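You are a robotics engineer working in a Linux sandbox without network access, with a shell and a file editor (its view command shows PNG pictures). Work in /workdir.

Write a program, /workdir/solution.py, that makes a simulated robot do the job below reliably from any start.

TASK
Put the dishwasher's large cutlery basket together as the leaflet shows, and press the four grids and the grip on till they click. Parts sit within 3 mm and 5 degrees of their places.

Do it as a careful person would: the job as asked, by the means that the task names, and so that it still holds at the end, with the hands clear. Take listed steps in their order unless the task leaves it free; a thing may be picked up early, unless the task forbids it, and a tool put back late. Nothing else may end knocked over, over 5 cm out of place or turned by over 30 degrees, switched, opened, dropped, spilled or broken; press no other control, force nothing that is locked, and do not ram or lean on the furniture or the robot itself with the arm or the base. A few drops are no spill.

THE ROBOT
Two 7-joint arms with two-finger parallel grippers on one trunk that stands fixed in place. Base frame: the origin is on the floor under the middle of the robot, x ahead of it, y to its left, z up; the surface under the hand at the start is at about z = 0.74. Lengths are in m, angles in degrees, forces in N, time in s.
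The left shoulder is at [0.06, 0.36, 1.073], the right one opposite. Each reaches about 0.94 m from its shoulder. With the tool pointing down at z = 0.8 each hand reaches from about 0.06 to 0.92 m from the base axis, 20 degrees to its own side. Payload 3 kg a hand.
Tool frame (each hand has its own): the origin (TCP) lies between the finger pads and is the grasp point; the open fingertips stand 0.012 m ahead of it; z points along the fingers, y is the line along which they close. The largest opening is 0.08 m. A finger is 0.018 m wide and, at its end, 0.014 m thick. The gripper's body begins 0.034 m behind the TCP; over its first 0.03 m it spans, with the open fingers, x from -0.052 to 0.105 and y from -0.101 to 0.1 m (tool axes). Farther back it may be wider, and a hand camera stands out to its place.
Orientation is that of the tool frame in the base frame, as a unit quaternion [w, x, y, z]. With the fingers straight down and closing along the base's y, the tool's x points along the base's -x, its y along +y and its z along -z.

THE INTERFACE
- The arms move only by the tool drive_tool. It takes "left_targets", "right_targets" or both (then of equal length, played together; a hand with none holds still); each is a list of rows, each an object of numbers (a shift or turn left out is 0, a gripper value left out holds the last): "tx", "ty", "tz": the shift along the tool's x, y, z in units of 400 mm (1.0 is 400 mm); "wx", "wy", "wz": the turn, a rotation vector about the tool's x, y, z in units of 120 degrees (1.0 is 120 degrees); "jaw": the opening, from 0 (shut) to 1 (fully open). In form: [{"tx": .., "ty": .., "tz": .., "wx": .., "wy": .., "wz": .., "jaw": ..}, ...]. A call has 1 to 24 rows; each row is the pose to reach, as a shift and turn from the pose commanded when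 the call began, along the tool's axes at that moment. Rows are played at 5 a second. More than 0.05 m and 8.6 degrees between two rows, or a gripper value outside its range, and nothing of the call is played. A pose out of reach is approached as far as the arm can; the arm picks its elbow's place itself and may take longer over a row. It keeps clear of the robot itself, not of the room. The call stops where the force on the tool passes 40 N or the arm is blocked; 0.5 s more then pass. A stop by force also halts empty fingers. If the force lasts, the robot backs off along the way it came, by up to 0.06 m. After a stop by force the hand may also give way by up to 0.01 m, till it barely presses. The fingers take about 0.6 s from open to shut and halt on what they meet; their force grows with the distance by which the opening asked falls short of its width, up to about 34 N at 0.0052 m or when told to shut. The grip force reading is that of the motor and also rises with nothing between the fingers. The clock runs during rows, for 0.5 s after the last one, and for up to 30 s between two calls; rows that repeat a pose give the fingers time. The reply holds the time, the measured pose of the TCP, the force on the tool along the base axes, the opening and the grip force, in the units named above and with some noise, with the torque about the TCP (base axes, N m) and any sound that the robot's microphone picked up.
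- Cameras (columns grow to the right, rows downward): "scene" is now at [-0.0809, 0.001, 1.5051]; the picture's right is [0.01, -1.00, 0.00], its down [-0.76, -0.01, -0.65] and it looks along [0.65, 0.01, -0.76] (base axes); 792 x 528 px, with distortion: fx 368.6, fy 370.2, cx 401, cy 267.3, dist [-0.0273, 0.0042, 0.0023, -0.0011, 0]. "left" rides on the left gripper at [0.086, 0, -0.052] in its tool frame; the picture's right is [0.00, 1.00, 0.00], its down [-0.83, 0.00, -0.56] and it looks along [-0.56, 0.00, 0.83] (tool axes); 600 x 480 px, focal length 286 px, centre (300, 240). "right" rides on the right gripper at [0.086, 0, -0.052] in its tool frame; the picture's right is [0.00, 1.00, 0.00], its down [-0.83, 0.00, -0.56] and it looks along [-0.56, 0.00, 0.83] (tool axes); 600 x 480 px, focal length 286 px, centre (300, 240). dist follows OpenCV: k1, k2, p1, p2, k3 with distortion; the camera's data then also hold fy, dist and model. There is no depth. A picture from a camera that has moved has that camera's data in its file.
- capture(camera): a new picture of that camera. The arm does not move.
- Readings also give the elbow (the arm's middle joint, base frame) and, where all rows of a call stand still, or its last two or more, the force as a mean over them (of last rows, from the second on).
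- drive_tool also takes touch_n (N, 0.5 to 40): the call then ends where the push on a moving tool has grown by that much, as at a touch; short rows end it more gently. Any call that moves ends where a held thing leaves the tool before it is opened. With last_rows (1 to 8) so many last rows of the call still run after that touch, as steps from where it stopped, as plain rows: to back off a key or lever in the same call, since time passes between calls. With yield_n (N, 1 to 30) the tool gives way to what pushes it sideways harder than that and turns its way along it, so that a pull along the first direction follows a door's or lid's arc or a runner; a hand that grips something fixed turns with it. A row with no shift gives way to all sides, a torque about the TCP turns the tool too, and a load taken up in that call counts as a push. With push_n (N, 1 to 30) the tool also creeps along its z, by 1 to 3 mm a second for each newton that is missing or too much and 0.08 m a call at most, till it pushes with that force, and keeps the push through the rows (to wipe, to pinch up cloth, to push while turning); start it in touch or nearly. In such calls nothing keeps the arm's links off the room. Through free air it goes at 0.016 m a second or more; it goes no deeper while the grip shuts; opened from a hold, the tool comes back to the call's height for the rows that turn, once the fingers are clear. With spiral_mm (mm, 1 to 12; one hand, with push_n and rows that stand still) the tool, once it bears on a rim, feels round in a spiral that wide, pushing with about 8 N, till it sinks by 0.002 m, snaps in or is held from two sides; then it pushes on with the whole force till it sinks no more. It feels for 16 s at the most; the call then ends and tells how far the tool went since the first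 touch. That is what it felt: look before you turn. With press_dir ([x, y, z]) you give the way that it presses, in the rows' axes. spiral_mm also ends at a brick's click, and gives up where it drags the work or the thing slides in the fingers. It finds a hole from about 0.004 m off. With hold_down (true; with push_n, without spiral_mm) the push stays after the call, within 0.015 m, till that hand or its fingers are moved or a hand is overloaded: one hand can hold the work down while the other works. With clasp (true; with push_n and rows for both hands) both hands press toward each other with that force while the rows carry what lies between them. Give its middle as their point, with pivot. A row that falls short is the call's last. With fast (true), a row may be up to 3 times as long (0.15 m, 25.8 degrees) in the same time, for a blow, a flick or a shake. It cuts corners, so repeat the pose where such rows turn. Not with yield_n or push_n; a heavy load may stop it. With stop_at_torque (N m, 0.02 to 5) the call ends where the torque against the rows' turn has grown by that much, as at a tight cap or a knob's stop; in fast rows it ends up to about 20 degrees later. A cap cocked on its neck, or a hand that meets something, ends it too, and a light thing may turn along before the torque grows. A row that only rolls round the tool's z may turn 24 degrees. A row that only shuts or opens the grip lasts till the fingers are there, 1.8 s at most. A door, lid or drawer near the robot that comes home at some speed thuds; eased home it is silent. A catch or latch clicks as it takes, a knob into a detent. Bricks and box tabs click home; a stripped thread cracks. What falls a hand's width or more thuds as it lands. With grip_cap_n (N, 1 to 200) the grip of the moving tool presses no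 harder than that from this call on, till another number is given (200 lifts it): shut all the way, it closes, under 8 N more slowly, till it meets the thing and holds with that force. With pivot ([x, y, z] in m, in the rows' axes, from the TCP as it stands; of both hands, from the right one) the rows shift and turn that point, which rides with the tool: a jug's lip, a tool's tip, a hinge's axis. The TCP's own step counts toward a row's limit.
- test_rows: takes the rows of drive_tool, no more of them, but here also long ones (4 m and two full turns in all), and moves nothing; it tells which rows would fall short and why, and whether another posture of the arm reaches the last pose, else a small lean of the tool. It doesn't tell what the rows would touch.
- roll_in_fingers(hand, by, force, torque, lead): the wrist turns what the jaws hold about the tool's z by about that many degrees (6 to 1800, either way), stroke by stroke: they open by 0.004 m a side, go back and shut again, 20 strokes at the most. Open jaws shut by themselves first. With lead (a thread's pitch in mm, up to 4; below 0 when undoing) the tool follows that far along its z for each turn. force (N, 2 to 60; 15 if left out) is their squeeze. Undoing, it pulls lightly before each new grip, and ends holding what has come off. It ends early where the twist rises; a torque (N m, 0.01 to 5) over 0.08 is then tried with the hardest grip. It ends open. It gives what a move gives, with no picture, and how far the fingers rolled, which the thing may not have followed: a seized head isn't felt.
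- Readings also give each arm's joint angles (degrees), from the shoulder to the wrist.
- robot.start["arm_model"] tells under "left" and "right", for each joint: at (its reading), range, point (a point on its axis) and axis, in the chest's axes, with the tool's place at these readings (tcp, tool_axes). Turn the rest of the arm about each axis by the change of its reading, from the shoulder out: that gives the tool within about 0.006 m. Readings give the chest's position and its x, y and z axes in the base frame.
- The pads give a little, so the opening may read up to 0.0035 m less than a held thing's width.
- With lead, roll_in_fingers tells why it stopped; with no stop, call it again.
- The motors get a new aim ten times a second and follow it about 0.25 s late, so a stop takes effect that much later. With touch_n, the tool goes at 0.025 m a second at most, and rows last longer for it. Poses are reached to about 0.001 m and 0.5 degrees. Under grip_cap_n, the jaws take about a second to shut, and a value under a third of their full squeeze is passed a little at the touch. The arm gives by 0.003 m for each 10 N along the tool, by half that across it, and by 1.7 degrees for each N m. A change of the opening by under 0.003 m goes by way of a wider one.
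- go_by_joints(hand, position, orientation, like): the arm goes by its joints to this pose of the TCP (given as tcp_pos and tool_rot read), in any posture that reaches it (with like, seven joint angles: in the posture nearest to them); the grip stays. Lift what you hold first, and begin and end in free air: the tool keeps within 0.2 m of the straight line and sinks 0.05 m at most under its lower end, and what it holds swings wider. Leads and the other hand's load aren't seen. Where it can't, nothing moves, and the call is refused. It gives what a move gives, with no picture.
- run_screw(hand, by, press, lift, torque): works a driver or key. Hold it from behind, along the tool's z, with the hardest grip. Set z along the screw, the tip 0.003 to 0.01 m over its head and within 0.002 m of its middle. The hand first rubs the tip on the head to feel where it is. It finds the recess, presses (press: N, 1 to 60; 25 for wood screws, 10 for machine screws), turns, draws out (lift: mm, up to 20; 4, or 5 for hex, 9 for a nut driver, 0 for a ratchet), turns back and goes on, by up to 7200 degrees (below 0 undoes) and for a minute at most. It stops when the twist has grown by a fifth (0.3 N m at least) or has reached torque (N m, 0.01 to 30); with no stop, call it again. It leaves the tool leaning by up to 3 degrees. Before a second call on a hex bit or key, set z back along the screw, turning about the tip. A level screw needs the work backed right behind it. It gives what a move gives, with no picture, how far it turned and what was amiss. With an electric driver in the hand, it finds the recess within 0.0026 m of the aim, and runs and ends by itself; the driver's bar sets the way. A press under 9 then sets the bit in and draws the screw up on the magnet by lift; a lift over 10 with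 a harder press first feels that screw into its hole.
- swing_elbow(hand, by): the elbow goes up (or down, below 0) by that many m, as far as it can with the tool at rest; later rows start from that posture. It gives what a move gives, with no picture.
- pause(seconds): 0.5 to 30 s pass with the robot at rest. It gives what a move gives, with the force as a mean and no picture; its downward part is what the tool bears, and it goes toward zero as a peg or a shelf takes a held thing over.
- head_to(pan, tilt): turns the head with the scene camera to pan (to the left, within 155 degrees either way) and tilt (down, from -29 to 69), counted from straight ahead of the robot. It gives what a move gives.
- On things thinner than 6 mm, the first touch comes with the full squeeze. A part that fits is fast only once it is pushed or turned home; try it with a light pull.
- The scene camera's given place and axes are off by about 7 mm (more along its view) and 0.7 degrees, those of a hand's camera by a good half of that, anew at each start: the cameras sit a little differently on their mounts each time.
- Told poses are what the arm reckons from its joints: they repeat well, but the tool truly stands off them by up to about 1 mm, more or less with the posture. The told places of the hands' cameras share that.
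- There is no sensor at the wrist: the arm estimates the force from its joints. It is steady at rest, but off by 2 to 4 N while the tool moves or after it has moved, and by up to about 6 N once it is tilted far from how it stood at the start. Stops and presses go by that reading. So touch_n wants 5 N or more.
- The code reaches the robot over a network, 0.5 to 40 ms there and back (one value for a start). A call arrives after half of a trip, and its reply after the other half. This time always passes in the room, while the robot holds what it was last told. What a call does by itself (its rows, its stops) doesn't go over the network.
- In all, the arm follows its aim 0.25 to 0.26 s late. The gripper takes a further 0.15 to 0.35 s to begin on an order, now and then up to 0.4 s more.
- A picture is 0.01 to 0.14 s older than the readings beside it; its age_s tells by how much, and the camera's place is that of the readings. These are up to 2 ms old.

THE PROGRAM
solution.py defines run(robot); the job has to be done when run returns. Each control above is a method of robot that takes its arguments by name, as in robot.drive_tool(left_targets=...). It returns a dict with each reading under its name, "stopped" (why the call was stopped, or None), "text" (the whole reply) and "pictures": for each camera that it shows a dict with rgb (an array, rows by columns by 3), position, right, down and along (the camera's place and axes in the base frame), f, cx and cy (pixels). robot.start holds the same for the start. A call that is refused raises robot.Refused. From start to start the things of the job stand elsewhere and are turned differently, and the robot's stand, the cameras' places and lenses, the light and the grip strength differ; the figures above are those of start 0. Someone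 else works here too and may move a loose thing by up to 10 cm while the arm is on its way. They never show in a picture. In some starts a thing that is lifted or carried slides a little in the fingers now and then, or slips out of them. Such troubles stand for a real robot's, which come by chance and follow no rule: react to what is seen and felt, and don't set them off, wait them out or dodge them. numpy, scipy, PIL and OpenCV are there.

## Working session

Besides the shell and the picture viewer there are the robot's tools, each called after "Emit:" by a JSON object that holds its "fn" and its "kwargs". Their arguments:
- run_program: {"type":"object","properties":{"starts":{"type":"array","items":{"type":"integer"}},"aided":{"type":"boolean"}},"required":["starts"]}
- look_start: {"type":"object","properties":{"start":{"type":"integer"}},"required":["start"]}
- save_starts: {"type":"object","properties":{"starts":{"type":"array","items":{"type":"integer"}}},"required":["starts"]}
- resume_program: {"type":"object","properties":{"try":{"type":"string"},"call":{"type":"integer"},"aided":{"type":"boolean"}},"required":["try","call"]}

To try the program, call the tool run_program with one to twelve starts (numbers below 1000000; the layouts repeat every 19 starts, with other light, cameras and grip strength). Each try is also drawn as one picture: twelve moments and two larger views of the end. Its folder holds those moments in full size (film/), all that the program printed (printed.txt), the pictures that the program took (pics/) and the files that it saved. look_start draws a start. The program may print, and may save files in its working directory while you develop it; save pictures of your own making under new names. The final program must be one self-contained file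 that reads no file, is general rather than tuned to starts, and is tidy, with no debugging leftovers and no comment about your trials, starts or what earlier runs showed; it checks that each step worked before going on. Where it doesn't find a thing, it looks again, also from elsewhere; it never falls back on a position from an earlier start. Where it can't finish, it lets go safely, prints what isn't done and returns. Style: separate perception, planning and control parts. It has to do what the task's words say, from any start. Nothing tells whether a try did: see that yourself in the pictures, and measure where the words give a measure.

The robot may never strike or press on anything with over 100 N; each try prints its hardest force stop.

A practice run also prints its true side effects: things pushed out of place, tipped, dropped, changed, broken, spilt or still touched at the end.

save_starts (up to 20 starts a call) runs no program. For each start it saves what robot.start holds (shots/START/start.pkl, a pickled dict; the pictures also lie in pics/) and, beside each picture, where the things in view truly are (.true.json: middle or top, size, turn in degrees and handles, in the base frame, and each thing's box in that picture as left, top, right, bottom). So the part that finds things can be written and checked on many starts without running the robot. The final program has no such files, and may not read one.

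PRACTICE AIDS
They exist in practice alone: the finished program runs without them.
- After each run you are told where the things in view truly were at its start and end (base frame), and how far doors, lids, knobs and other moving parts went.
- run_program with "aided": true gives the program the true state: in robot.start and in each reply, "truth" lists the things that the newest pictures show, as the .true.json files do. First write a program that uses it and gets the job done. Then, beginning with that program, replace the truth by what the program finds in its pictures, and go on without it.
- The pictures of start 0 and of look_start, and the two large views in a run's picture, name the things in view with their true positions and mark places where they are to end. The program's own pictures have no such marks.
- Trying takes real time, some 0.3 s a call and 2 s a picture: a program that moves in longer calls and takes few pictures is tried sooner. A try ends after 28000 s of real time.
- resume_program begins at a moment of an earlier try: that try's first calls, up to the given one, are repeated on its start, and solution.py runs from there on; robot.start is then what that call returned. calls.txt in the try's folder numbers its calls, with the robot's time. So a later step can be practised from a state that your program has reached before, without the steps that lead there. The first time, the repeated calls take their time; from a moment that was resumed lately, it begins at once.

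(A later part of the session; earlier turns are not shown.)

```bash
cd /workdir/runs; for s in 59 61 72 75; do echo "#### $s"; grep -E -B7 'PRINT Trying' 023_start$s/log.txt | grep -E '> confirm|PRINT|g=[0-9]{1,2}\.[0-9] (T8| )' | cut -c1-150; done; for s in 66 67; do echo "#### $s";  grep -E -B8 '> enter [a-z ]* False' 023_start$s/log.txt | grep -vE 'pic|track' | cut -c1-150; done; grep -A3 '> detect.*divider' 023_start61/log.txt | cut -c1-120 | head -20
```

```text
#### 59
   281 l t=539 n=9 p=[380.5   0.2 823.5] y=-0 l=1 F=[1. 0. 0.] g=79.9  [ 30  17  16 -12  24]
  > confirm 1.4s False grid [380.5   0.6 737.9] yaw -0.2 lean 0.3 err [34.5 43.6 -1.6] 0.8
PRINT Trying again: a grid isn't where it was.
#### 61
   107 l t=334 n=11 p=[677.7 233.8 941.2] y=10 l=5 F=[ 1. -1.  1.] g=80.0  [ 68  40 -63  43  53]
  > confirm 0.9s False divider [749.1 246.3 741.1] yaw 57.7 lean 0.5 err [ 27.8 -10.8  -2.9] -34.3
PRINT Trying again: a divider isn't where it was.
#### 72
   182 r t=378 n=9 p=[ 590.6 -260.7  827.1] y=15 l=0 F=[ 2.  0. -1.] g=80.2  [12 23 -2  1 28]
  > confirm 1.1s False grid [ 590.8 -261.2  741.4] yaw 15.2 lean 0.3 err [-68.2 -19.2  -3.1] 4.2
PRINT Trying again: a grid isn't where it was.
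#### 75
  > confirm 0.7s True grid [ 713.3 -142.1  737.6] yaw 77.9 lean 0.2 err [-0.8 -1.1 -1.9] -0.1
   255 r t=462 n=2 p=[ 712.6 -141.5  809.3] y=-12 l=0 F=[-1.  1.  0.] g=49.9  [16 44  3 -3 43]
   256 r t=465 n=9 p=[ 713.5 -142.5  763. ] y=-12 l=0 F=[-0. -0. -0.] g=49.9 T8 [16 50  3 -3 39]
   257 r t=466 n=1 p=[ 713.6 -142.   763.1] y=-13 l=0 F=[-1.  0. -1.] g=0.0  [16 50  2 -3 39]
   258 r t=468 n=1 p=[ 713.6 -142.   763.1] y=-13 l=0 F=[-0.  0. -1.] g=50.1  [16 50  2 -3 39]
   259 r t=469 n=3 p=[ 713.2 -141.7  823.2] y=-13 l=0 F=[-0. -0.  0.] g=50.1  [16 43  3 -3 44]
PRINT Trying again: the fingers didn't get hold of the grid.
   261 r t=471 n=8 p=[663.7 -57.4 938.4] y=-60 l=5 F=[-1. -1.  0.] g=80.0  [34 30 -8 -1 53]
  > confirm 0.4s False grid [ 713.3 -142.1  737.6] yaw 77.9 lean 0.2 err [93.2 27.9 -1.9] -3.1
PRINT Trying again: a grid isn't where it was.
   295 r t=516 n=8 p=[ 816.7 -479.6  817.1] y=-56 l=4 F=[-1. -0. -1.] g=79.5  [  1  59 -16  22  56]
  > confirm 0.5s True grip [ 816.7 -478.8  741.4] yaw 123.6 lean 1.5 err [ 0.7 -2.  -2.6] -0.4
   298 r t=518 n=2 p=[ 817.4 -479.5  803.8] y=-57 l=1 F=[0. 0. 1.] g=34.0  [  2  62 -18  20  57]
   299 r t=521 n=9 p=[ 816.8 -478.8  763.9] y=-56 l=2 F=[ 1. -0.  1.] g=34.0 T8 stopped in row 9 (right hand): the force on the tool changed by as muc
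   300 r t=522 n=3 p=[ 816.  -479.5  823.3] y=-56 l=2 F=[-0. -0. -0.] g=34.0  [  2  60 -17  19  59]
PRINT Trying again: the fingers didn't get hold of the grip.
#### 66
  > gauge 4.5s True 0.79/0.78/958 0.73/0.32/175 sway [-0.86  0.05 -0.16  0.14 -0.08 -0.07]
        basket [644.2  94.9 740. ] yaw 173.8 lean 0.0 err [ 0.2 -1.1  0. ] -0.2
        grid [720.5 119.9 893.1] yaw 173.8 lean 0.9 err [ 0.7 -0.2 -2.4] -0.2
  > enter correction [ 0.4   1.35 -0.01 -0.29  0.81  0.06]
   197 l t=365 n=12 p=[720.3 119.4 865.6] y=-6 l=1 F=[ 0.  1. -0.] g=4.7 T8 [ 59  55 -51  47  59]
   198 l t=368 n=11 p=[720.8 117.3 855.4] y=-6 l=1 F=[-1.  2.  1.] g=4.7 T8 stopped in row 9 (left hand): the force on the tool changed by as much as 
  > enter grid False [-0.39 -0.98 -6.    0.14  0.21  0.06]
#### 67
  > gauge 5.4s True 0.70/0.68/1119 0.77/0.75/307 sway [-1.58 -0.06 -1.14  0.06  0.09 -0.06]
        basket [754.7   3.7 740. ] yaw 96.9 lean 0.0 err [-0.3 -2.3  0. ] -0.1
        divider [781.9  44.6 892.6] yaw -173.1 lean 0.3 err [ 0.1 -1.3 -0.4] -0.1
  > enter correction [-0.67  0.18  0.09 -0.09  0.17  0.04]
   153 l t=397 n=12 p=[782.4  44.6 925.6] y=7 l=8 F=[-2. -2.  1.] g=2.2 T8 [ 39  52 -24  17  58]
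   154 l t=399 n=17 p=[781.   44.1 917. ] y=6 l=8 F=[-1.  0.  1.] g=2.2 T8 stopped in row 5 (left hand): the force on the tool changed by as much as w
  > enter divider False [-11.65  -0.5  -86.62  -0.1    0.28   0.04]
  > detect 6.9s divider
        divider [715.2 366.9 743.2] yaw 92.2 lean 0.7 err [-0.3  0.  -0.8] 0.2
        divider [622.7 362.5 742.3] yaw 91.8 lean 0.3 err [ 1.9 -0.3 -1.7] -0.2
        divider [749.1 246.3 741.1] yaw 57.7 lean 0.5 err [ 27.8 -10.8  -2.9] -34.3
--
  > detect 5.7s divider
        divider [625.2 253.3 743.9] yaw 92.5 lean 0.1 err [-0.8  0.3 -0.1] 0.5
   79 l t=260 n=10 p=[569.4 300.5 945.4] y=-40 l=5 F=[-0. -2.  1.] g=80.0  [ 84  14 -78  27  40]
   80 pic left
--
  > detect 3.2s divider
        divider [720.6 257.3 743.4] yaw 92.6 lean 0.4 err [-0.1  0.1 -0.7] 0.6
PRINT Trying again: a divider isn't where it was.
== step 2 divider call 108 real 1104 cpu 223
```

```bash
cd /workdir/dev; cat mk.sh; wc -l p*.py; cat p0_head.py p1_shapes.py
```

```text
#!/bin/bash
# mk.sh extra...: solution.py = p*.py + extras
cd /workdir/dev; cat p[0-9]_*.py "$@" > ../solution.py; python3 -c "compile(open('/workdir/solution.py').read(),'s','exec')"
   70 p0_head.py
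  178 p1_shapes.py
  410 p2_vision.py
  276 p3_scene.py
  292 p4_planning.py
  149 p5_control.py
  388 p6_job.py
 1763 total
import functools
import itertools

import cv2
import numpy as np
from scipy.ndimage import maximum_filter
from scipy.spatial import cKDTree
from scipy.spatial.transform import Rotation

MM = 0.001
DEG = np.pi / 180


# ======================================================================================
# Geometry: poses are 4 x 4 matrices, lengths in m, angles in degrees unless told otherwise
# ======================================================================================

def shift(x=0.0, y=0.0, z=0.0):
    pose = np.eye(4)
    pose[:3, 3] = x, y, z
    return pose


def turn(axis, degrees):
    pose = np.eye(4)
    pose[:3, :3] = Rotation.from_euler(axis, degrees, degrees=True).as_matrix()
    return pose


def inverse(pose):
    return np.linalg.inv(pose)


def apply(pose, points):
    return np.asarray(points) @ pose[:3, :3].T + pose[:3, 3]


def from_vector(vector):
    """The pose for a shift and a rotation vector (radians)."""
    pose = shift(*vector[:3])
    pose[:3, :3] = Rotation.from_rotvec(vector[3:]).as_matrix()
    return pose


def to_vector(pose):
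    return np.r_[pose[:3, 3], Rotation.from_matrix(pose[:3, :3]).as_rotvec()]


def apart(a, b):
    """Distance and angle between two poses."""
    vector = to_vector(inverse(a) @ b)
    return np.linalg.norm(vector[:3]), np.linalg.norm(vector[3:]) / DEG


def raised(pose, height):
    return shift(z=height) @ pose


def yaw_of(pose):
    return np.arctan2(pose[1, 0], pose[0, 0]) / DEG


def lean_of(pose):
    return np.arccos(np.clip(pose[2, 2], -1, 1)) / DEG


def spread(mm, degrees):
    """Standard deviations of a pose, along and about its own axes."""
    return np.r_[np.broadcast_to(mm, 3) * MM, np.broadcast_to(degrees, 3) * DEG]


# ======================================================================================
# The parts. Sizes in mm; each frame has x along the part and z up
# ======================================================================================

class Shape:
    """A union of boxes, with points sampled along its convex edges."""

    def __init__(self, boxes=(), tone=None, spacing=4.0, plain=(), lowest=-np.inf, top=np.inf):
        """Boxes are (x0, x1, y0, y1, z0, z1); plain ones hide things but give no edge points.

        Edges count from the height `lowest` up, where they stand against the background; from the
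        height `top` up they also count where they show by their shading alone.
        """
        self.boxes = np.sort(np.reshape(list(boxes) + list(plain), (-1, 3, 2)), axis=2).transpose(0, 2, 1) * MM
        self.bounds = np.array([self.boxes[:, 0].min(axis=0), self.boxes[:, 1].max(axis=0)])
        self.corners = np.array([corner for box in self.boxes for corner in itertools.product(*box.T)])
        self.tone = tone
        points, tangents, faces = [np.zeros((0, 3))], [np.zeros((0, 3))], [np.zeros((0, 2, 3))]
        for box, axis, i, j in itertools.product(self.boxes[:len(boxes)], range(3), (0, 1), (0, 1)):
            u, v = (axis + 1) % 3, (axis + 2) % 3
            length = box[1, axis] - box[0, axis]
            count = max(1, round(length / (spacing * MM)))
            line = np.zeros((count, 3))
            line[:, axis] = box[0, axis] + (np.arange(count) + 0.5) * length / count
            line[:, u], line[:, v] = box[i, u], box[j, v]
            first, second, along = np.eye(3)[u] * (2 * i - 1), np.eye(3)[v] * (2 * j - 1), np.eye(3)[axis]
            line = line[line[:, 2] >= lowest * MM]
            for a, b, c in itertools.product((-1, 1), (-1, 1), (-6, 6)):
                if (a, b) != (-1, -1):
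                    line = line[self.distance(line + 0.1 * MM * (a * first + b * second + c * along)) > 0]
            points.append(line)
            tangents.append(np.tile(along, (len(line), 1)))
            faces.append(np.tile([first, second], (len(line), 1, 1)))
        self.points, self.tangents, self.faces = map(np.concatenate, (points, tangents, faces))
        self.creases = self.points[:, 2] >= top * MM
        self.outward = self.faces.sum(axis=1)
        self.outward[self.creases & (self.outward[:, 2] > 0), 2] = 0

    def distance(self, points):
        """How far each point is from the shape; 0 inside it."""
        gaps = np.maximum(np.maximum(self.boxes[:, 0] - points[:, None], points[:, None] - self.boxes[:, 1]), 0)
        return np.sqrt(np.min(np.sum(gaps ** 2, axis=2), axis=1))

    def skin(self, spacing):
        """Points all over the boxes' faces."""
        faces = []
        for low, high in self.boxes:
            ticks = [np.linspace(a, b, int(np.ceil((b - a) / spacing)) + 1) for a, b in zip(low, high)]
            block = np.stack(np.meshgrid(*ticks), axis=-1).reshape(-1, 3)
            faces.append(block[np.any((block == low) | (block == high), axis=1)])
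        return np.concatenate(faces)


def bars(low, high, windows, border, bar=3.0):
    """Spans of the frame and the bars of a row of equal windows."""
    first, last = np.broadcast_to(border, 2)
    pitch = (high - low - first - last + bar) / windows
    inner = [low + first + k * pitch for k in range(1, windows)]
    return [(low, low + first)] + [(end - bar, end) for end in inner] + [(high - last, high)]


def lattice(xs, ys, zs):
    """Boxes of a panel with windows, from its bars' spans along each axis (one span: its thickness)."""
    spans = [xs, ys, zs]
    whole = [(each[0][0], each[-1][1]) for each in spans]
    return [sum(whole[:axis] + [span] + whole[axis + 1:], ())
            for axis in range(3) if len(spans[axis]) > 1 for span in spans[axis]]


def mirrored(boxes):
    """The boxes with their mirror images in x and in y."""
    images = {tuple(np.sort(np.reshape(box, (3, 2)) * [[x], [y], [1]]).ravel())
              for box in boxes for x in (1, -1) for y in (1, -1)}
    return sorted(images)


class Kind:
    """A sort of thing: its detailed shape, a plain hull to search and to steer by, and how it is fitted.

    A picture has to bear out `least` of its edge points for it to count as found. `widths` are what the fingers
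    close on, along its y and, where they can, its x, and `tips` is the height on it that they reach down to. `depth`
    is how far it travels from its first touch to its seat.
    """

    def __init__(self, name, shape, hull, least, tips=0.0, widths=(), depth=0.0, clicks=False):
        self.name, self.shape, self.hull, self.least, self.clicks = name, shape, hull, least, clicks
        self.tips, self.widths, self.depth = tips * MM, np.multiply(widths, MM), depth * MM
        self.sure = 0.7 if shape.tone == "orange" else 0.45     # the share of its edges that a picture must bear out
        self.middle = hull.bounds.mean(axis=0)
        self.skin = hull.skin(8 * MM)

    def resting(self, attitude=np.eye(4), height=0.0):
        """Its pose when it rests in an attitude at a height above the table, with its middle over the origin."""
        pose = attitude @ shift(*-self.middle)
        return raised(pose, TABLE + height - apply(pose, self.shape.corners)[:, 2].min())


def make_basket():
    rows = bars(0, 92, 4, (9, 6.8), 2.6)
    side = lattice(bars(-112, 112, 24, 6.1, 2.6), [(61, 64)], rows)
    end = lattice([(109, 112)], bars(-61, 61, 13, 5.8, 2.6), rows)
    floor = [(-109, 109, -61, 61, 0, 4)]
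    ribs = [(31.7, 35, 56, 61, 4, 91.9), (39, 42.3, 56, 61, 4, 91.9), (104, 109, 2.5, 5.8, 4, 91.9)]
    shape = Shape(mirrored(side + end), "dark", 5, floor + mirrored(ribs), lowest=20, top=91)
    return Kind("basket", shape, Shape([(-112, 112, -64, 64, 0, 92)], "dark", 9), 250)


def make_wall():
    panel = lattice(bars(-108.5, 108.5, 23, 6, 2.8), [(-2, 2)], bars(0, 88, 4, 6, 2.8))
    handle = [(24.5, 31.5, -2.4, 2.4, 88, 118), (-31.5, 31.5, -2.4, 2.4, 118, 128)]
    ribs = [(31.7, 35, -7, 7, 0, 87.9), (39, 42.3, -7, 7, 0, 87.9)]
    shape = Shape(panel + mirrored(handle), "dark", 4, mirrored(ribs), top=87)
    hull = Shape([(-108.5, 108.5, -2, 2, 0, 88)] + mirrored(handle), "dark", 8)
    return Kind("handle wall", shape, hull, 180, tips=112, widths=[4], depth=88)


def make_divider():
    panel = lattice(bars(-29.1, 29.1, 5, 6.2, 3.4), [(-1.55, 1.55)], bars(0, 88, 4, (5.5, 6.2), 3.4))
    hull = Shape([(-29.1, 29.1, -1.5, 1.5, 0, 88)], "white", 5)
    return Kind("divider", Shape(panel, "white", 3, top=0), hull, 90, tips=72, widths=[3], depth=88)


def make_grid():
    plate = lattice(bars(-37, 37, 4, 5, 3.1), bars(-30.5, 30.5, 4, 5, 3.1), [(8, 11)])
    fin = [(-15, 15, -2.5, 2.5, 11, 25)]
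    skirts = mirrored([(31.5, 34, -12, 12, 0, 8), (-15.5, 15.5, 25.5, 28, 0, 8)])
    shape = Shape(plate, "orange", 2.5, fin + skirts, lowest=10.9, top=10.9)
    hull = Shape([(-37, 37, -30.5, 30.5, 8, 11)], "orange", 5, fin + [(-32, 32, -26, 26, 0, 8)])
    return Kind("grid", shape, hull, 60, tips=14, widths=[5, 30], depth=8, clicks=True)


def make_grip():
    block = [(-36.3, 36.3, -7, 7, 0, 16)]
    shape, hull = Shape(block, "orange", 1.5), Shape(block, "orange", 3)
    return Kind("grip", shape, hull, 50, tips=4.5, widths=[14, 72.6], depth=10, clicks=True)


def make_leaflet():
    """Its board, which leans back; the frame's z runs up along it."""
    board = [(-210, 210, 0, 2, 0, 301)]
    return Kind("leaflet", Shape(board, "white", 8), Shape(board, "white", 15), 40)


BASKET, WALL, DIVIDER, GRID, GRIP, LEAFLET = (
    make() for make in (make_basket, make_wall, make_divider, make_grid, make_grip, make_leaflet))

TABLE = 0.74
TRAY_FLOOR = 4 * MM
TALLEST = 0.14              # nothing but the leaflet stands higher above the table
LEAFLET_LEAN = turn("x", -30)
# The slotted posts that a plate stands in on its tray, in the plate's frame
POSTS = {WALL: Shape(plain=mirrored([(61, 89, -6, 6, 0, 24)])), DIVIDER: Shape(plain=[(-14, 14, -6, 6, 0, 24)])}
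# How a plate may come to rest after a fall: flat, propped up by something, or leaning against it
FALLEN = [turn("y", roll) @ turn("x", pitch)
          for pitch, roll in ((90, 0), (75, 0), (90, 15), (60, 0), (75, 15), (75, -15), (40, 0), (20, 0))]

# The leaflet's steps: each part with its seat in the basket's frame
STEPS = [(WALL, shift(z=4 * MM)),
         *[(DIVIDER, shift(x * 37 * MM, y * 31.5 * MM, 4 * MM) @ turn("z", 90)) for x in (-1, 1) for y in (-1, 1)],
         *[(GRID, shift(x * 73.8 * MM, y * 31.5 * MM, 84 * MM)) for x in (-1, 1) for y in (-1, 1)],
         (GRIP, shift(z=122 * MM))]

# The hand in the tool's frame
CAMERA = shift(0.0866, 0, -0.052) @ turn("y", -34.18) @ turn("z", 90)
PALM = Shape(plain=[(-32, 32, -103, 103, -105, -35), (-52, 60, -30, 30, -120, -55), (60, 108, -22, 22, -90, -32),
                    (-65, 65, -65, 65, -300, -120)])
KNUCKLES = Shape(plain=[(-34, 34, -103, 103, -60, -33)])      # what the hand's own camera sees of the palm
WIDE = 0.08


@functools.lru_cache(maxsize=64)
def fingers(gap):
    """The two fingers in the tool's frame, a little larger than they are."""
    inner = gap / MM / 2 - 1.5
    boxes = [(-11, 11, inner, inner + 18, -14, 13), (-14, 14, inner + 4, inner + 30, -45, -14)]
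    return Shape(plain=mirrored(boxes))
```

```bash
cd /workdir/dev; cat p2_vision.py
```

```text
# ======================================================================================
# Perception: fitting the models' edges to pictures
# ======================================================================================

TONES = {"orange": (1, -0.5, -0.5), "dark": (0, -0.3, -0.7), "white": (0.6, 0.4, 0)}
CONTRAST = {"orange": 35.0, "dark": 18.0, "white": 30.0, "busy": 13.0, None: 25.0}
PATCH = 20      # pixels; over so small a patch a part stands out from its background in one way


class Estimate:
    """A pose that a fit may adjust, held by a prior."""

    def __init__(self, pose, sigma=None):
        self.pose = self.prior = pose
        self.sigma = sigma
        self.error = sigma      # standard deviations after a fit


class Body:
    """A shape that rides on an estimate. If that has no sigma, it only hides what lies behind it."""

    def __init__(self, shape, estimate):
        self.shape, self.estimate = shape, estimate
        self.support = 0.0      # share of its visible edge points that the pictures bear out
        self.weakest = 0.0      # that share in the picture that agrees least
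        self.count = 0          # their number

    @property
    def pose(self):
        return self.estimate.pose

    @property
    def merit(self):
        return self.support * self.count


class Picture:
    """A camera picture with its told pose, the camera's mounting error and the arm's own."""

    def __init__(self, data, mount, blinds=()):
        self.rgb = data["rgb"]
        self.focal = np.array([data["f"], data.get("fy", data["f"])])
        self.centre = np.array([data["cx"], data["cy"]]) - 0.5
        self.dist = np.asarray(data.get("dist", np.zeros(5)), float)
        self.told = shift(*data["position"])
        axes = np.c_[data["right"], data["down"], data["along"]]
        self.told[:3, :3] = Rotation.from_matrix(axes).as_matrix()
        self.mount = mount
        self.sway = Estimate(np.eye(4))
        self.blinds = list(blinds)
        self._layers = {}

    @property
    def pose(self):
        return self.told @ self.sway.pose @ self.mount.pose

    def shift_view(self, seen, true):
        """Set the arm's error so that a thing that was seen at one pose shows at another."""
        self.sway.pose = inverse(self.told) @ true @ inverse(seen) @ self.told @ self.sway.pose

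    def project(self, points):
        """Pixels of points in the base frame, and whether they lie in the picture."""
        local = apply(inverse(self.pose), points)
        depth = np.maximum(local[:, 2:], 1e-4)
        flat = local[:, :2] / depth
        if self.dist.any():
            k1, k2, p1, p2, _ = self.dist
            x, y = flat.T
            r2 = np.minimum(x * x + y * y, 3.0)
            gain = 1 + k1 * r2 + k2 * r2 * r2
            flat = np.c_[x * gain + 2 * p1 * x * y + p2 * (r2 + 2 * x * x),
                         y * gain + p1 * (r2 + 2 * y * y) + 2 * p2 * x * y]
        pixels = flat * self.focal + self.centre
        limit = np.array(self.rgb.shape[1::-1]) - 5
        return pixels, (local[:, 2] > 0.01) & np.all((pixels > 4) & (pixels < limit), axis=1)

    def layer(self, tone, blur=0.6):
        """The picture as one channel in which things of that tone are bright; for no tone, in colour."""
        if (tone, blur) not in self._layers:
            mixed = self._busyness() if tone == "busy" else self.rgb.astype(np.float32)
            mixed = mixed @ np.float32(TONES[tone]) if tone in TONES else mixed
            self._layers[tone, blur] = cv2.GaussianBlur(mixed, (0, 0), blur)
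        return self._layers[tone, blur]

    def _busyness(self):
        """From 0 on plain surfaces to 40 on lattices."""
        shade = np.log(self.layer("white") + 20)
        ripple = np.abs(shade - cv2.GaussianBlur(shade, (0, 0), 1.5))
        ripple = cv2.morphologyEx(ripple, cv2.MORPH_CLOSE, np.ones((5, 5)))
        return np.minimum(500 * cv2.morphologyEx(ripple, cv2.MORPH_OPEN, np.ones((7, 7))), 40)


def sample(image, pixels, method=cv2.INTER_CUBIC):
    """Values of an image at an array of sub-pixel places."""
    pixels = pixels.astype(np.float32)
    return cv2.remap(image, pixels[..., 0], pixels[..., 1], method, borderMode=cv2.BORDER_REPLICATE)


def contrasts(picture, tone, pixels, normals, width):
    """The steps in tone or colour across edge points, inward, levelling off at 1."""
    layer, across = picture.layer(tone, max(0.6, round(1.2 * width) / 2 * (width > 1))), normals * max(width, 1.0)
    steps = sample(layer, pixels - across, cv2.INTER_LINEAR) - sample(layer, pixels + across, cv2.INTER_LINEAR)
    steps = steps.reshape(*pixels.shape[:2], -1) / CONTRAST[tone]
    return steps / np.sqrt(1 + np.einsum("snc,snc->sn", steps, steps))[..., None]


def ray_hits(body, eye, points):
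    """For the rays from the eye through the points: is the body met before them, and behind them?"""
    back = inverse(body.pose)
    origin = apply(back, eye).astype(np.float32)
    rays = (apply(back, points) - origin).astype(np.float32)
    slopes = 1 / np.where(np.abs(rays) < 1e-9, np.float32(1e-9), rays)

    def spans(boxes, slopes):
        enter, leave = 0, np.inf
        for axis in range(3):
            low = slopes[:, axis, None] * (boxes[:, 0, axis] - origin[axis])
            high = slopes[:, axis, None] * (boxes[:, 1, axis] - origin[axis])
            enter, leave = np.maximum(enter, np.minimum(low, high)), np.minimum(leave, np.maximum(low, high))
        return enter, enter < leave

    before, behind = np.zeros((2, len(points)), bool)
    near = np.flatnonzero(spans(body.shape.bounds[None].astype(np.float32), slopes)[1])
    enter, hit = spans(body.shape.boxes.astype(np.float32), slopes[near])
    before[near] = np.any(hit & (enter < 1), axis=1)
    behind[near] = np.any(hit & (enter >= 1), axis=1)
    return before, behind


class Outline:
    """The edge points of a body that a picture can show."""

    def __init__(self, picture, body, others):
        self.picture, self.body = picture, body
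        shape, eye = body.shape, picture.pose[:3, 3]
        sight = apply(inverse(body.pose), eye) - shape.points
        sight /= np.linalg.norm(sight, axis=1, keepdims=True)
        facing = np.einsum("nkj,nj->nk", shape.faces, sight)
        rim = facing.min(axis=1) <= 0
        pixels, inside = picture.project(apply(body.pose, shape.points))
        lengthwise = np.abs(np.sum(shape.tangents * sight, axis=1)) > 0.97
        index = np.flatnonzero(inside & (facing.max(axis=1) > 0) & ~lengthwise & (rim | shape.creases))
        probes = apply(body.pose, shape.points[index] + 0.1 * MM * shape.faces[index].sum(axis=1))
        hidden, backed = ray_hits(body, eye, probes)
        for other in itertools.chain(others, picture.blinds):
            if other is not body:
                before, behind = ray_hits(other, eye, probes)
                hidden |= before
                backed |= behind & (other.shape.tone == shape.tone)
        keep = ~hidden & (shape.creases[index] | ~backed)
        self.index, self.free = index[keep], ((rim[index] & ~backed) | (shape.tone == "orange"))[keep]
        self.locate()
        self.room = self._room()
        sorts = np.c_[self.pixels // PATCH, shape.outward[self.index] * shape.creases[self.index, None], self.free]
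        self.patches = np.unique(sorts, axis=0, return_inverse=True)[1].ravel()

    def locate(self):
        """Project the points, with the normals that lead out of the body in the picture."""
        shape, pose = self.body.shape, self.body.pose
        points = shape.points[self.index]
        self.pixels = self.picture.project(apply(pose, points))[0]
        along = self.picture.project(apply(pose, points + MM * shape.tangents[self.index]))[0] - self.pixels
        out = self.picture.project(apply(pose, points + MM * shape.outward[self.index]))[0] - self.pixels
        normals = np.c_[along[:, 1], -along[:, 0]] / np.linalg.norm(along, axis=1, keepdims=True)
        self.normals = normals * np.where(np.sum(normals * out, axis=1) < 0, -1, 1)[:, None]

    def _room(self):
        """How far one may look from each point without meeting a like edge; 0 where edges merge."""
        room = np.where(self.free, np.inf, 2.0)
        if len(room):
            i, j = cKDTree(self.pixels).query_pairs(12, output_type="ndarray").T
            i, j = np.r_[i, j], np.r_[j, i]
            gap = np.abs(np.sum((self.pixels[j] - self.pixels[i]) * self.normals[i], axis=1))
            alike = np.sum(self.normals[i] * self.normals[j], axis=1)
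            rival = (gap > 0.5) & (alike > 0.9) & self.free[j] & self.free[i]
            np.minimum.at(room, i[rival], np.maximum(0.6 * gap[rival], 2.0))
            merged = (gap > 0.3) & (gap < 2.0) & (np.abs(alike) > 0.97) & (self.free[j] | ~self.free[i])
            room[i[merged]] = 0
            firsts = np.unique(self.pixels.round() @ (1, 4096), return_index=True)[1]
            room[np.setdiff1d(np.arange(len(room)), firsts)] = 0        # a pixel counts only once
        return room

    def _hues(self):
        """For each point, the mix of colours in which the body is brighter than what lies next to it there."""
        if self.body.shape.tone == "orange":
            return np.tile(TONES["orange"], (len(self.index), 1))
        sums = np.zeros((len(self.index), 3))
        np.add.at(sums, self.patches, contrasts(self.picture, None, self.pixels[None], self.normals, 1.0)[0])
        return (0.7 * sums / (np.linalg.norm(sums, axis=1, keepdims=True) + 0.1))[self.patches]

    def match(self, reach):
        """Look along each normal for the edge. Sets where it was found and how much it counts."""
        self.locate()
        self.found, self.weights = self.pixels, np.zeros(len(self.index))
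        if not len(self.index):
            return
        steps = np.arange(-reach - 1.0, reach + 1.01, 0.5)
        places = self.pixels[:, None] + steps[None, :, None] * self.normals[:, None]
        profile = np.einsum("nsc,nc->ns", sample(self.picture.layer(None), places), self._hues())
        slope = profile[:, :-2] - profile[:, 2:]
        left, middle, right = slope[:, :-2], slope[:, 1:-1], slope[:, 2:]
        peaks = (middle >= left) & (middle > right) & (middle > 0)
        merit = np.where(peaks, middle * np.exp(-0.5 * (steps[2:-2] / (0.7 * reach)) ** 2), 0)
        rows, best = np.arange(len(merit)), merit.argmax(axis=1)
        left, middle, right = left[rows, best], middle[rows, best], right[rows, best]
        fine = 0.25 * (left - right) / np.minimum(left - 2 * middle + right, -1e-6)
        self.found = self.pixels + (steps[2:-2][best] + np.clip(fine, -0.5, 0.5))[:, None] * self.normals
        usable = (merit[rows, best] > 0) & (self.room >= reach)
        self.weights = np.where(usable, np.clip((middle - 1.0) / 5.0, 0, 1), 0)

    def misses(self):
        """Distances in pixels from the projected edges out to the found ones."""
        points = apply(self.body.pose, self.body.shape.points[self.index])
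        return np.sum((self.found - self.picture.project(points)[0]) * self.normals, axis=1)

    def slopes(self):
        """How the projected edges move with the body, the camera's mount and the arm's sway."""
        picture, points = self.picture, self.body.shape.points[self.index]
        to_camera = inverse(picture.pose) @ self.body.estimate.pose
        local = apply(to_camera, points)
        gain = self.normals * picture.focal / local[:, 2:]
        pull = np.c_[gain, -np.sum(gain * local[:, :2], axis=1) / local[:, 2]]
        on_body, on_arm = pull @ to_camera[:3, :3], pull @ picture.mount.pose[:3, :3].T
        return [(self.body.estimate, np.c_[on_body, np.cross(points, on_body)]),
                (picture.mount, -np.c_[pull, np.cross(local, pull)]),
                (picture.sway, -np.c_[on_arm, np.cross(apply(picture.mount.pose, local), on_arm)])]


EDGE_NOISE = 0.6    # pixels; more than the true scatter, as neighbouring points err alike


def fit(pictures, bodies, reaches=(2, 2, 2, 1.5, 1.5)):
    """Adjust every estimate that has a sigma until the bodies' edges meet those in the pictures."""
    fitted = [body for body in bodies if body.estimate.sigma is not None]
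    free = [body.estimate for body in fitted] + [e for picture in pictures for e in (picture.sway, picture.mount)]
    slots = {}
    for estimate in free:
        if estimate.sigma is not None and estimate not in slots:
            slots[estimate] = np.arange(6) + 6 * len(slots)
    size = 6 * len(slots) + len(pictures) * len(fitted)
    swell = np.zeros(size - 6 * len(slots))     # the blur makes bright things look larger
    for stage, reach in enumerate(reaches):
        if stage in (0, len(reaches) - 2):
            outlines = [Outline(picture, body, bodies) for picture in pictures for body in fitted]
        for outline in outlines:
            outline.match(reach)
        for _ in range(3):
            normal, push = np.zeros((size, size)), np.zeros(size)
            for number, outline in enumerate(outlines):
                miss = outline.misses() - swell[number] * outline.free
                weights = outline.weights / (1 + (miss / (0.25 * reach)) ** 2) ** 2 / EDGE_NOISE ** 2
                parts = [(slots[owner], slope) for owner, slope in outline.slopes() if owner in slots]
                parts.append(([6 * len(slots) + number], outline.free[:, None]))
                columns, slope = np.concatenate([p[0] for p in parts]), np.hstack([p[1] for p in parts])
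                normal[np.ix_(columns, columns)] += slope.T @ (slope * weights[:, None])
                push[columns] += slope.T @ (miss * weights)
            sigma = np.concatenate([estimate.sigma for estimate in slots] + [np.full(len(swell), 0.3)])
            strain = np.concatenate([to_vector(inverse(e.prior) @ e.pose) for e in slots] + [swell])
            normal += np.diag(sigma ** -2.0)
            step = np.linalg.solve(normal, push - strain / sigma ** 2)
            for estimate, columns in slots.items():
                estimate.pose = estimate.pose @ from_vector(step[columns])
            swell += step[6 * len(slots):]
    errors = np.sqrt(np.diag(np.linalg.inv(normal)))
    for outline, amount in zip(outlines, swell):
        outline.left_over = outline.misses() - amount * outline.free
        outline.good = (np.abs(outline.left_over) < 0.6) & (outline.weights > 0.2)
    for body in fitted:
        good = [outline.good[outline.room > 0] for outline in outlines if outline.body is body]
        body.count = int(sum(map(np.sum, good)))
        body.support = body.count / max(sum(map(len, good)), 1)
        body.weakest = min((each.mean() for each in good if len(each) >= 20), default=0.0)
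    for estimate, columns in slots.items():
        estimate.error = errors[columns]
    return outlines


# --------------------------------------------------------------------------------------
# Searching: trying a shape at many places and turns on a level
# --------------------------------------------------------------------------------------

def outline_scores(picture, shape, pose, shifts, step, others, tone):
    """How well a shape's edges show at each of some shifts of a pose, in a tone or in any colours."""
    outline = Outline(picture, Body(shape, Estimate(pose)), others)
    chosen = np.flatnonzero((outline.room > 0) & (outline.free | (tone is None)))
    thinning = 1 + len(chosen) // (250 if tone else 800)
    chosen = chosen[np.argsort(outline.patches[chosen], kind="stable")][::thinning]
    if len(chosen) < 12:
        return np.zeros(len(shifts))
    to_camera = inverse(picture.pose)
    local = np.float32(apply(to_camera @ pose, shape.points[outline.index[chosen]]))
    width = 0.7 * step * picture.focal[0] / np.linalg.norm(local.mean(axis=0))
    local = local + np.float32(shifts @ to_camera[:3, :3].T)[:, None]
    pixels = local[..., :2] / np.maximum(local[..., 2:], 0.01) * np.float32(picture.focal) + np.float32(picture.centre)
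    steps = contrasts(picture, tone, pixels, np.float32(outline.normals[chosen]), width)
    if tone is None:
        patches = np.add.reduceat(steps, np.flatnonzero(np.diff(outline.patches[chosen], prepend=-1)), axis=1)
        steps = np.linalg.norm(patches, axis=2, keepdims=True)
    return steps.sum(axis=(1, 2)) / (len(chosen) + 10)


def scan(picture, shape, pose, frame, radius, step, turns, others=(), tone=None, heights=(0,)):
    """Try a pose's shifts along a frame's axes and turns about its z. Returns the peaks of the score, best first."""
    ticks = np.arange(-radius, radius + step / 2, step)
    grid = np.stack(np.meshgrid(ticks, ticks, heights), axis=-1) @ frame[:3, :3].T
    results = []
    for angle in turns:
        turned = frame @ turn("z", angle) @ inverse(frame) @ pose
        scores = outline_scores(picture, shape, turned, grid.reshape(-1, 3), step, others, tone).reshape(grid.shape[:3])
        peaks = (scores == maximum_filter(scores, 3)) & (scores > 0)
        results += [(scores[peaks][k], shift(*grid[peaks][k]) @ turned) for k in np.argsort(-scores[peaks])[:2]]
    return sorted(results, key=lambda result: -result[0])


def upright_at(pose):
    """The frame in which a thing on the table shifts and turns."""
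    return shift(*pose[:3, 3])


def likely_poses(picture, kind, pose, others, radius, angle, frame=None, heights=(0,)):
    """The poses within a radius and an angle of a rough one at which a picture shows the most of a thing."""
    count = int(np.ceil(angle * DEG * np.linalg.norm(np.ptp(kind.hull.bounds, axis=0)) / (5 * MM)))
    peaks = scan(picture, kind.shape, pose, upright_at(pose) if frame is None else frame, radius, 1.25 * MM,
                 np.linspace(-angle, angle, 2 * count + 1), others, "orange" if kind.clicks else None, heights)
    return distinct([found for _, found in peaks[:20]], 3 * MM, 3)


def fitted_from(pictures, kind, pose, sigma, others):
    body = Body(kind.shape, Estimate(pose, sigma))
    fit(pictures, [body, *others], (6, 4, 3, 2, 1.5) if kind.clicks else (2, 2, 2, 1.5, 1.5))
    return body


def distinct(poses, distance, angle):
    """The poses that differ from those before them."""
    kept = []
    for pose in poses:
        if all(np.any(np.greater(apart(pose, other), (distance, angle))) for other in kept):
            kept.append(pose)
    return kept


def track(pictures, kind, pose, sigma, others, frame=None, heights=(0,)):
    """Fit a thing that is either where it was thought to be, or up to some 2 cm and 20 degrees from there."""
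    def best():
        return max(bodies, key=lambda body: body.merit * (1.05 if body is bodies[0] else 1.0))

    starts, bodies = [pose], []
    for radius, angle in ((7.5 * MM, 4), (20 * MM, 8 if kind is BASKET else 20)):
        for picture in pictures:
            starts += likely_poses(picture, kind, pose, others, radius, angle, frame, heights)[:3]
        starts = distinct(starts, MM, 1)
        bodies += [fitted_from(pictures, kind, start, sigma, others) for start in starts[len(bodies):]]
        heights = (best().pose[2, 3] - pose[2, 3],) if len(heights) > 1 else heights
    return best()


def screened(camera, points, hulls):
    """Which points are hidden from a camera's pose behind any of the hulls?"""
    points = np.atleast_2d(points)
    return np.any([ray_hits(hull, camera[:3, 3], points)[0] for hull in hulls] + [np.zeros(len(points))], axis=0)


def search(picture, kind, rest, centres, yaws, radius, count, hulls, tone):
    """The likeliest poses of a thing that rests like `rest` within a radius of any of the centres."""
    results, chosen = [], []
    thin = np.ptp(kind.hull.bounds, axis=0) < 6 * MM      # seen edge-on, a plate looks like any line
    for x, y in centres:
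        sight = apply(shift(x, y) @ rest, kind.middle) - picture.pose[:3, 3]
        sight /= np.linalg.norm(sight)
        turns = [yaw for yaw in yaws if np.all(np.abs(sight @ (turn("z", yaw) @ rest)[:3, :3])[thin] > 0.25)]
        results += scan(picture, kind.hull, shift(x, y) @ rest, shift(x, y), radius, 5 * MM, turns, tone=tone)
    for score, pose in sorted(results, key=lambda result: -result[0]):
        if score < 0.15 or len(chosen) == count:
            break
        if (all(np.linalg.norm((pose - other)[:3, 3]) > 0.02 for other in chosen)
                and not screened(picture.pose, apply(pose, kind.middle), hulls)[0]):
            chosen.append(pose)
    return chosen


def busy_cells(picture, cells, height, hulls):
    """The cells of the table, 0.1 m wide, over which a lattice shows at a height."""
    ticks = np.linspace(-0.045, 0.045, 7)
    spread_out = np.array([(x, y, height) for x in ticks for y in ticks])
    chosen = []
    for cell in cells:
        points = spread_out + np.r_[cell, 0]
        pixels, inside = picture.project(points)
        busy = sample(picture.layer("busy", 3), pixels[None], cv2.INTER_LINEAR)[0] > 13
        if np.any(busy & inside & ~screened(picture.pose, points, hulls)):
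            chosen.append(cell)
    return chosen


def orange_spots(picture, height):
    """Middles of the orange patches in a picture, taken to lie at a height above the table."""
    colour = cv2.GaussianBlur(picture.rgb.astype(np.float32), (0, 0), 0.8)
    redness = colour @ np.float32((1, -1, 0)) / (colour.sum(axis=2) + 30)
    mask = cv2.morphologyEx((redness > 0.17).astype(np.uint8), cv2.MORPH_CLOSE, np.ones((5, 5)))
    _, _, stats, middles = cv2.connectedComponentsWithStats(mask)
    spots = []
    for area, middle in zip(stats[1:, cv2.CC_STAT_AREA], middles[1:]):
        ray = picture.pose[:3, :3] @ np.r_[(middle - picture.centre) / picture.focal, 1]
        depth = (TABLE + height - picture.pose[2, 3]) / min(ray[2], -0.01)
        if area * (depth / picture.focal[0]) ** 2 > 2e-4 and depth < 1.2:
            spots.append((picture.pose[:3, 3] + depth * ray)[:2])
    return spots
```

```bash
cd /workdir/dev; cat p3_scene.py
```

```text
# --------------------------------------------------------------------------------------
# The scene: what is known about the things on the table, and how pictures change it
# --------------------------------------------------------------------------------------

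CELLS = np.array([(x, y) for x in np.arange(0.35, 1.0, 0.1) for y in np.arange(-0.7, 0.75, 0.1)])
STANDING = spread((4, 4, 1), (0.2, 0.2, 3))
MOUNTING = spread(4, 0.6)
OWN_ARM = spread(0.5, 0.07)
OTHER_ARM = spread(1.5, 0.25)


class Thing:
    def __init__(self, kind, pose, tried=()):
        self.kind, self.pose = kind, pose
        self.tried = list(tried)        # the hands and grasps that have been tried on it

    def body(self, sigma=None):
        return Body(self.kind.shape, Estimate(self.pose, sigma))

    @property
    def middle(self):
        return apply(self.pose, self.kind.middle)

    @property
    def fallen(self):
        return not self.kind.clicks and self.kind is not LEAFLET and lean_of(self.pose) > 8

    def distance(self, point):
        return self.kind.hull.distance(apply(inverse(self.pose), [point]))[0]

    def overlaps(self, other):
        """Is it so near to another thing that it must be a mere likeness of that?"""
        alike = self.kind.shape.tone == other.kind.shape.tone or other.kind is LEAFLET
        margin = 0.008 if self.kind is other.kind is GRID else 0.025 if alike else 0.002
        return min(self.distance(other.middle), other.distance(self.middle)) < margin


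def both_ways(pose):
    return [pose, pose @ turn("z", 180)]


def levelled(pose):
    return shift(pose[0, 3], pose[1, 3], TABLE) @ turn("z", yaw_of(pose))


def looseness(thing):
    """How far a thing may differ from the way in which it was taken to rest."""
    if thing.kind is BASKET:
        return spread((5, 5, 3), (0.5, 0.5, 3))
    if thing.fallen:
        return spread(5, 6)
    return spread((5, 5, 3), 6 if thing.kind.clicks else (1.5, 1.5, 3))


def depths(picture):
    """The heights above their true ones at which things may seem to stand in a picture."""
    return np.arange(-9, 10, 3) * MM if picture.mount.error is None else (0,)


class Scene:
    def __init__(self):
        self.basket = self.leaflet = None
        self.loose = []         # parts that are still to be fitted
        self.fitted = []        # (kind, seat) of those in the basket
        self.dropped = set()    # the kinds of part that may lie about anyhow
        self.posts = np.zeros((1, 3))       # points on the posts from which plates have been taken

    def known(self, kind):
        return [part for part in self.loose if part.kind is kind]

    def missing(self, kind):
        """How many parts of a kind are neither fitted nor known to be loose."""
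        return [each for each, _ in STEPS[len(self.fitted):]].count(kind) - len(self.known(kind))

    def goals(self, seat):
        return both_ways(self.basket.pose @ seat)

    def contents(self):
        return [Thing(kind, self.basket.pose @ seat) for kind, seat in self.fitted] if self.basket else []

    def things(self, *without):
        everything = [self.basket, self.leaflet, *self.loose, *self.contents()]
        return [thing for thing in everything if thing is not None and thing not in without]

    def screens(self, *without):
        """Bodies that only hide what is behind them."""
        return [thing.body() for thing in self.things(*without)]

    def hulls(self, target=None):
        """Plain bodies for the large things that block the view, but for one that holds the target."""
        return [Body(thing.kind.hull, Estimate(thing.pose)) for thing in (self.leaflet, self.basket)
                if thing and (target is None or thing.distance(target) > 0)]

    def cloud(self, *without):
        """Points all over the things, for the hands to keep away from."""
        return np.concatenate([apply(thing.pose, thing.kind.skin) for thing in self.things(*without)] + [self.posts])

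    def take_away(self, part):
        self.loose.remove(part)
        if part.kind in POSTS and not part.fallen:
            self.posts = np.r_[self.posts, apply(part.pose, POSTS[part.kind].skin(6 * MM))]

    def take_stock(self, picture, kind):
        """Note the missing parts of a kind that a picture shows."""
        self.loose += self.detect(picture, kind)[:self.missing(kind)]

    def detect(self, picture, kind):
        """Things of a kind that a picture seems to show and that aren't known yet, the likeliest first."""
        known, screens = self.things(), self.screens()
        starts = [start for start in self._candidates(picture, kind) if not any(map(Thing(kind, start).overlaps, known))]
        starts = [pose for start in distinct(starts, 4 * MM, 4)
                  for pose in likely_poses(picture, kind, start, screens, 7.5 * MM, 4, heights=depths(picture))[:1]]
        bodies = [fitted_from([picture], kind, start, looseness(Thing(kind, start)), screens) for start in starts]
        bodies.sort(key=lambda body: -body.merit)
        found = []
        for body in bodies:
            thing = Thing(kind, body.pose)
            if (body.support > kind.sure and body.count > kind.least and body.merit > 0.3 * bodies[0].merit
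                    and not any(map(thing.overlaps, known + found))):
                found.append(thing)
        return found

    def _candidates(self, picture, kind):
        """Rough poses at which a picture may show a kind of thing: as it is laid out, or also as it may land."""
        hulls, floor, dropped = self.hulls(), TRAY_FLOOR / 2, kind in self.dropped
        half_turn, whole_turn = np.arange(0, 180, 5), np.arange(0, 360, 6)
        if kind is LEAFLET:
            cells = [cell for cell in CELLS if cell[0] > 0.7 and abs(cell[1]) < 0.4]
            rest = shift(z=TABLE + floor) @ LEAFLET_LEAN
            return search(picture, kind, rest, cells, np.arange(-114, -65, 3), 0.05, 6, hulls, "white")
        if kind.clicks:
            heights = [floor] + dropped * ([0.09, 0.122] if kind is GRIP else [0.09])   # on the basket, on its handle
            return [pose for height in heights
                    for pose in search(picture, kind, kind.resting(height=height), orange_spots(picture, height + 0.01),
                                       half_turn, 0.025, 10, hulls, "orange")]
        distances = np.linalg.norm(np.c_[CELLS, np.full(len(CELLS), TABLE)] - picture.pose[:3, 3], axis=1)
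        cells = CELLS[distances < (0.55 if dropped else 0.8)]
        ways = [(kind.resting(height=floor), half_turn, 10 if kind is DIVIDER else 3)]
        ways += [(kind.resting(attitude, floor), whole_turn, 3) for attitude in FALLEN if dropped]
        return [pose for rest, yaws, count in ways for tone in (kind.hull.tone, "busy")
                for pose in search(picture, kind, rest, busy_cells(picture, cells, apply(rest, kind.middle)[2], hulls),
                                   yaws, 0.05, count, hulls, tone)]

    def confirm(self, part, pictures):
        """Measure a loose part in close pictures; where they disagree, in the first alone. Tells whether it is there."""
        for count in range(len(pictures), 0, -1):
            body = track(pictures[:count], part.kind, part.pose, looseness(part), self.screens(part))
            if body.weakest > 0.5 * part.kind.sure and body.support > part.kind.sure and body.count > 60:
                part.pose = body.pose
                return True
        return False

    def measure_basket(self, picture, hidden_by=(), anywhere=False):
        """The basket's pose in one picture, near where it was or also anywhere; None if it isn't seen.

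        One that has been moved is taken to have kept the order of its ends.
        """
        def fitted_near(pose):
            self.basket = Thing(BASKET, min(both_ways(pose), key=lambda way: apart(way, last.pose)[1]) if last else pose)
            others = [*self.screens(self.basket), *hidden_by]
            return track([picture], BASKET, self.basket.pose, looseness(self.basket), others, heights=depths(picture))

        last = self.basket
        bodies = [fitted_near(last.pose)] if last else []
        if anywhere and not any(body.support > 0.7 for body in bodies):
            self.basket = None
            roughs = [levelled(pose) for pose in self._candidates(picture, BASKET)
                      if not last or apart(pose, last.pose)[0] < 0.2]
            bodies += [body for body in map(fitted_near, distinct(roughs, 0.015, 6))
                       if body.support > 0.55 and body.count > BASKET.least and not (last and body.merit < 1.2 * bodies[0].merit)]
        body = max(bodies, key=lambda each: each.merit, default=None)
        if body is None or body.support < 0.5 or body.count < 100:
            self.basket = last
            return None
        self.basket = Thing(BASKET, levelled(body.pose))
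        return body.pose

    def measure_leaflet(self, pictures):
        """Place the leaflet, which the hands must not brush, as well as these pictures allow."""
        sigma = spread((8, 8, 3), (0.5, 0.5, 3))
        starts = [self.leaflet] if self.leaflet else self.detect(pictures[0], LEAFLET)[:1]
        for start in starts:
            body = track(pictures, LEAFLET, start.pose, sigma, self.screens(self.leaflet))
            self.leaflet = Thing(LEAFLET, body.pose if body.support > 0.4 else start.pose)

    def calibrate(self, mount, pictures):
        """Find how a hand's camera truly sits, from its pictures of the basket. Tells whether they agree."""
        seen = [self.measure_basket(picture, anywhere=picture is pictures[0]) for picture in pictures]
        usable = [(picture, pose) for picture, pose in zip(pictures, seen) if pose is not None]
        if len(usable) < 3:
            return False
        for picture, pose in usable:
            picture.shift_view(pose, self.basket.pose)
            picture.sway.sigma = OWN_ARM
        basket, mount.sigma = self.basket.body(spread((10, 10, 0.5), (0.05, 0.05, 5))), MOUNTING
        fit([picture for picture, _ in usable], [basket, *self.screens(self.basket)], (2, 2, 2, 1.5))
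        sways = [np.abs(to_vector(picture.sway.pose)) for picture, _ in usable]
        mount.sigma = None
        for picture in pictures:
            picture.sway = Estimate(np.eye(4))
        if basket.weakest < 0.45 or np.any(sways > 4 * OWN_ARM):
            mount.pose, mount.error = mount.prior, None
            return False
        self.basket.pose = levelled(basket.pose)
        return True

    def _align(self, pictures, hidden_by):
        """Fit the basket to the working hand's picture (the first) and to the other hand's, whose arm errs otherwise."""
        seen = [self.measure_basket(picture, hidden_by, picture is pictures[-1]) for picture in reversed(pictures)]
        if all(pose is None for pose in seen):
            return None
        if len(seen) == 2 and seen[0] is not None:
            if np.any(np.greater(apart(seen[0], self.basket.pose), (0.007, 2.5))):
                return None
            pictures[1].shift_view(seen[0], self.basket.pose)
        basket = self.basket.body(STANDING)
        for picture in pictures[1:]:
            picture.sway.sigma = OTHER_ARM
        fit(pictures, [basket, *self.screens(self.basket), *hidden_by])
        for picture in pictures:
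            picture.sway.sigma = None
        self.basket.pose = levelled(basket.pose)
        return basket

    def gauge(self, pictures, part, tool):
        """Measure a held part and the basket together, as the working arm sees them.

        Returns the basket's pose; None if it isn't where it was, or the part isn't seen.
        """
        basket = self._align(pictures, [part.body()])
        if basket is None:
            return None
        sigma = in_fingers(tool, part.pose)
        held = track(pictures, part.kind, part.pose, sigma, self.screens(), tool @ turn("x", 90))
        held.estimate.prior = squeezed(tool, held.pose)
        for picture in pictures[1:]:
            picture.sway.sigma = OTHER_ARM
        fit(pictures, [basket, held, *self.screens(self.basket)], (3, 2, 2, 1.5))
        if min(basket.support, held.support) < 0.4 or min(basket.count, held.count) < 50:
            return None
        part.pose, self.basket.pose = held.pose, levelled(basket.pose)
        return basket.pose

    def offset_from_seat(self, pictures, kind, seat):
        """How a part sits, counted from its seat; None if it isn't seen there."""
        basket = self._align(pictures, [Thing(kind, self.basket.pose @ seat).body()])
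        if basket is None:
            return None
        bodies = [fitted_from(pictures, kind, raised(basket.pose @ seat, height), spread((1, 1, 2), 1), self.screens())
                  for height in (0, 0.005, 0.01, 0.016, 0.022, 0.03, 0.04)]
        part = max(bodies, key=lambda body: body.support * (1.1 if body is bodies[0] else 1.0))
        if part.support < 0.4 or part.count < 25:
            return None
        return inverse(basket.pose @ seat) @ part.pose


def pinched_axis(tool, pose):
    """Which of a part's axes the fingers close along."""
    return np.argmax(np.abs(pose[:3, :3].T @ tool[:3, 1]))


def in_fingers(tool, pose):
    """How far a held part may differ from its last known pose: it shifts and turns between the pads."""
    pinched = np.arange(3) == pinched_axis(tool, pose)
    return spread(np.where(pinched, 1, 3), np.where(pinched, 3, 1))


def squeezed(tool, pose):
    """The nearest pose that the fingers allow a part: square to the pads and midway between them."""
    local = inverse(tool) @ pose
    normal = local[:3, pinched_axis(tool, pose)]
    square = from_vector(np.r_[0, 0, 0, np.cross(normal, (0, np.sign(normal[1]), 0))]) @ local
    square[1, 3] = 0
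    return tool @ square
```

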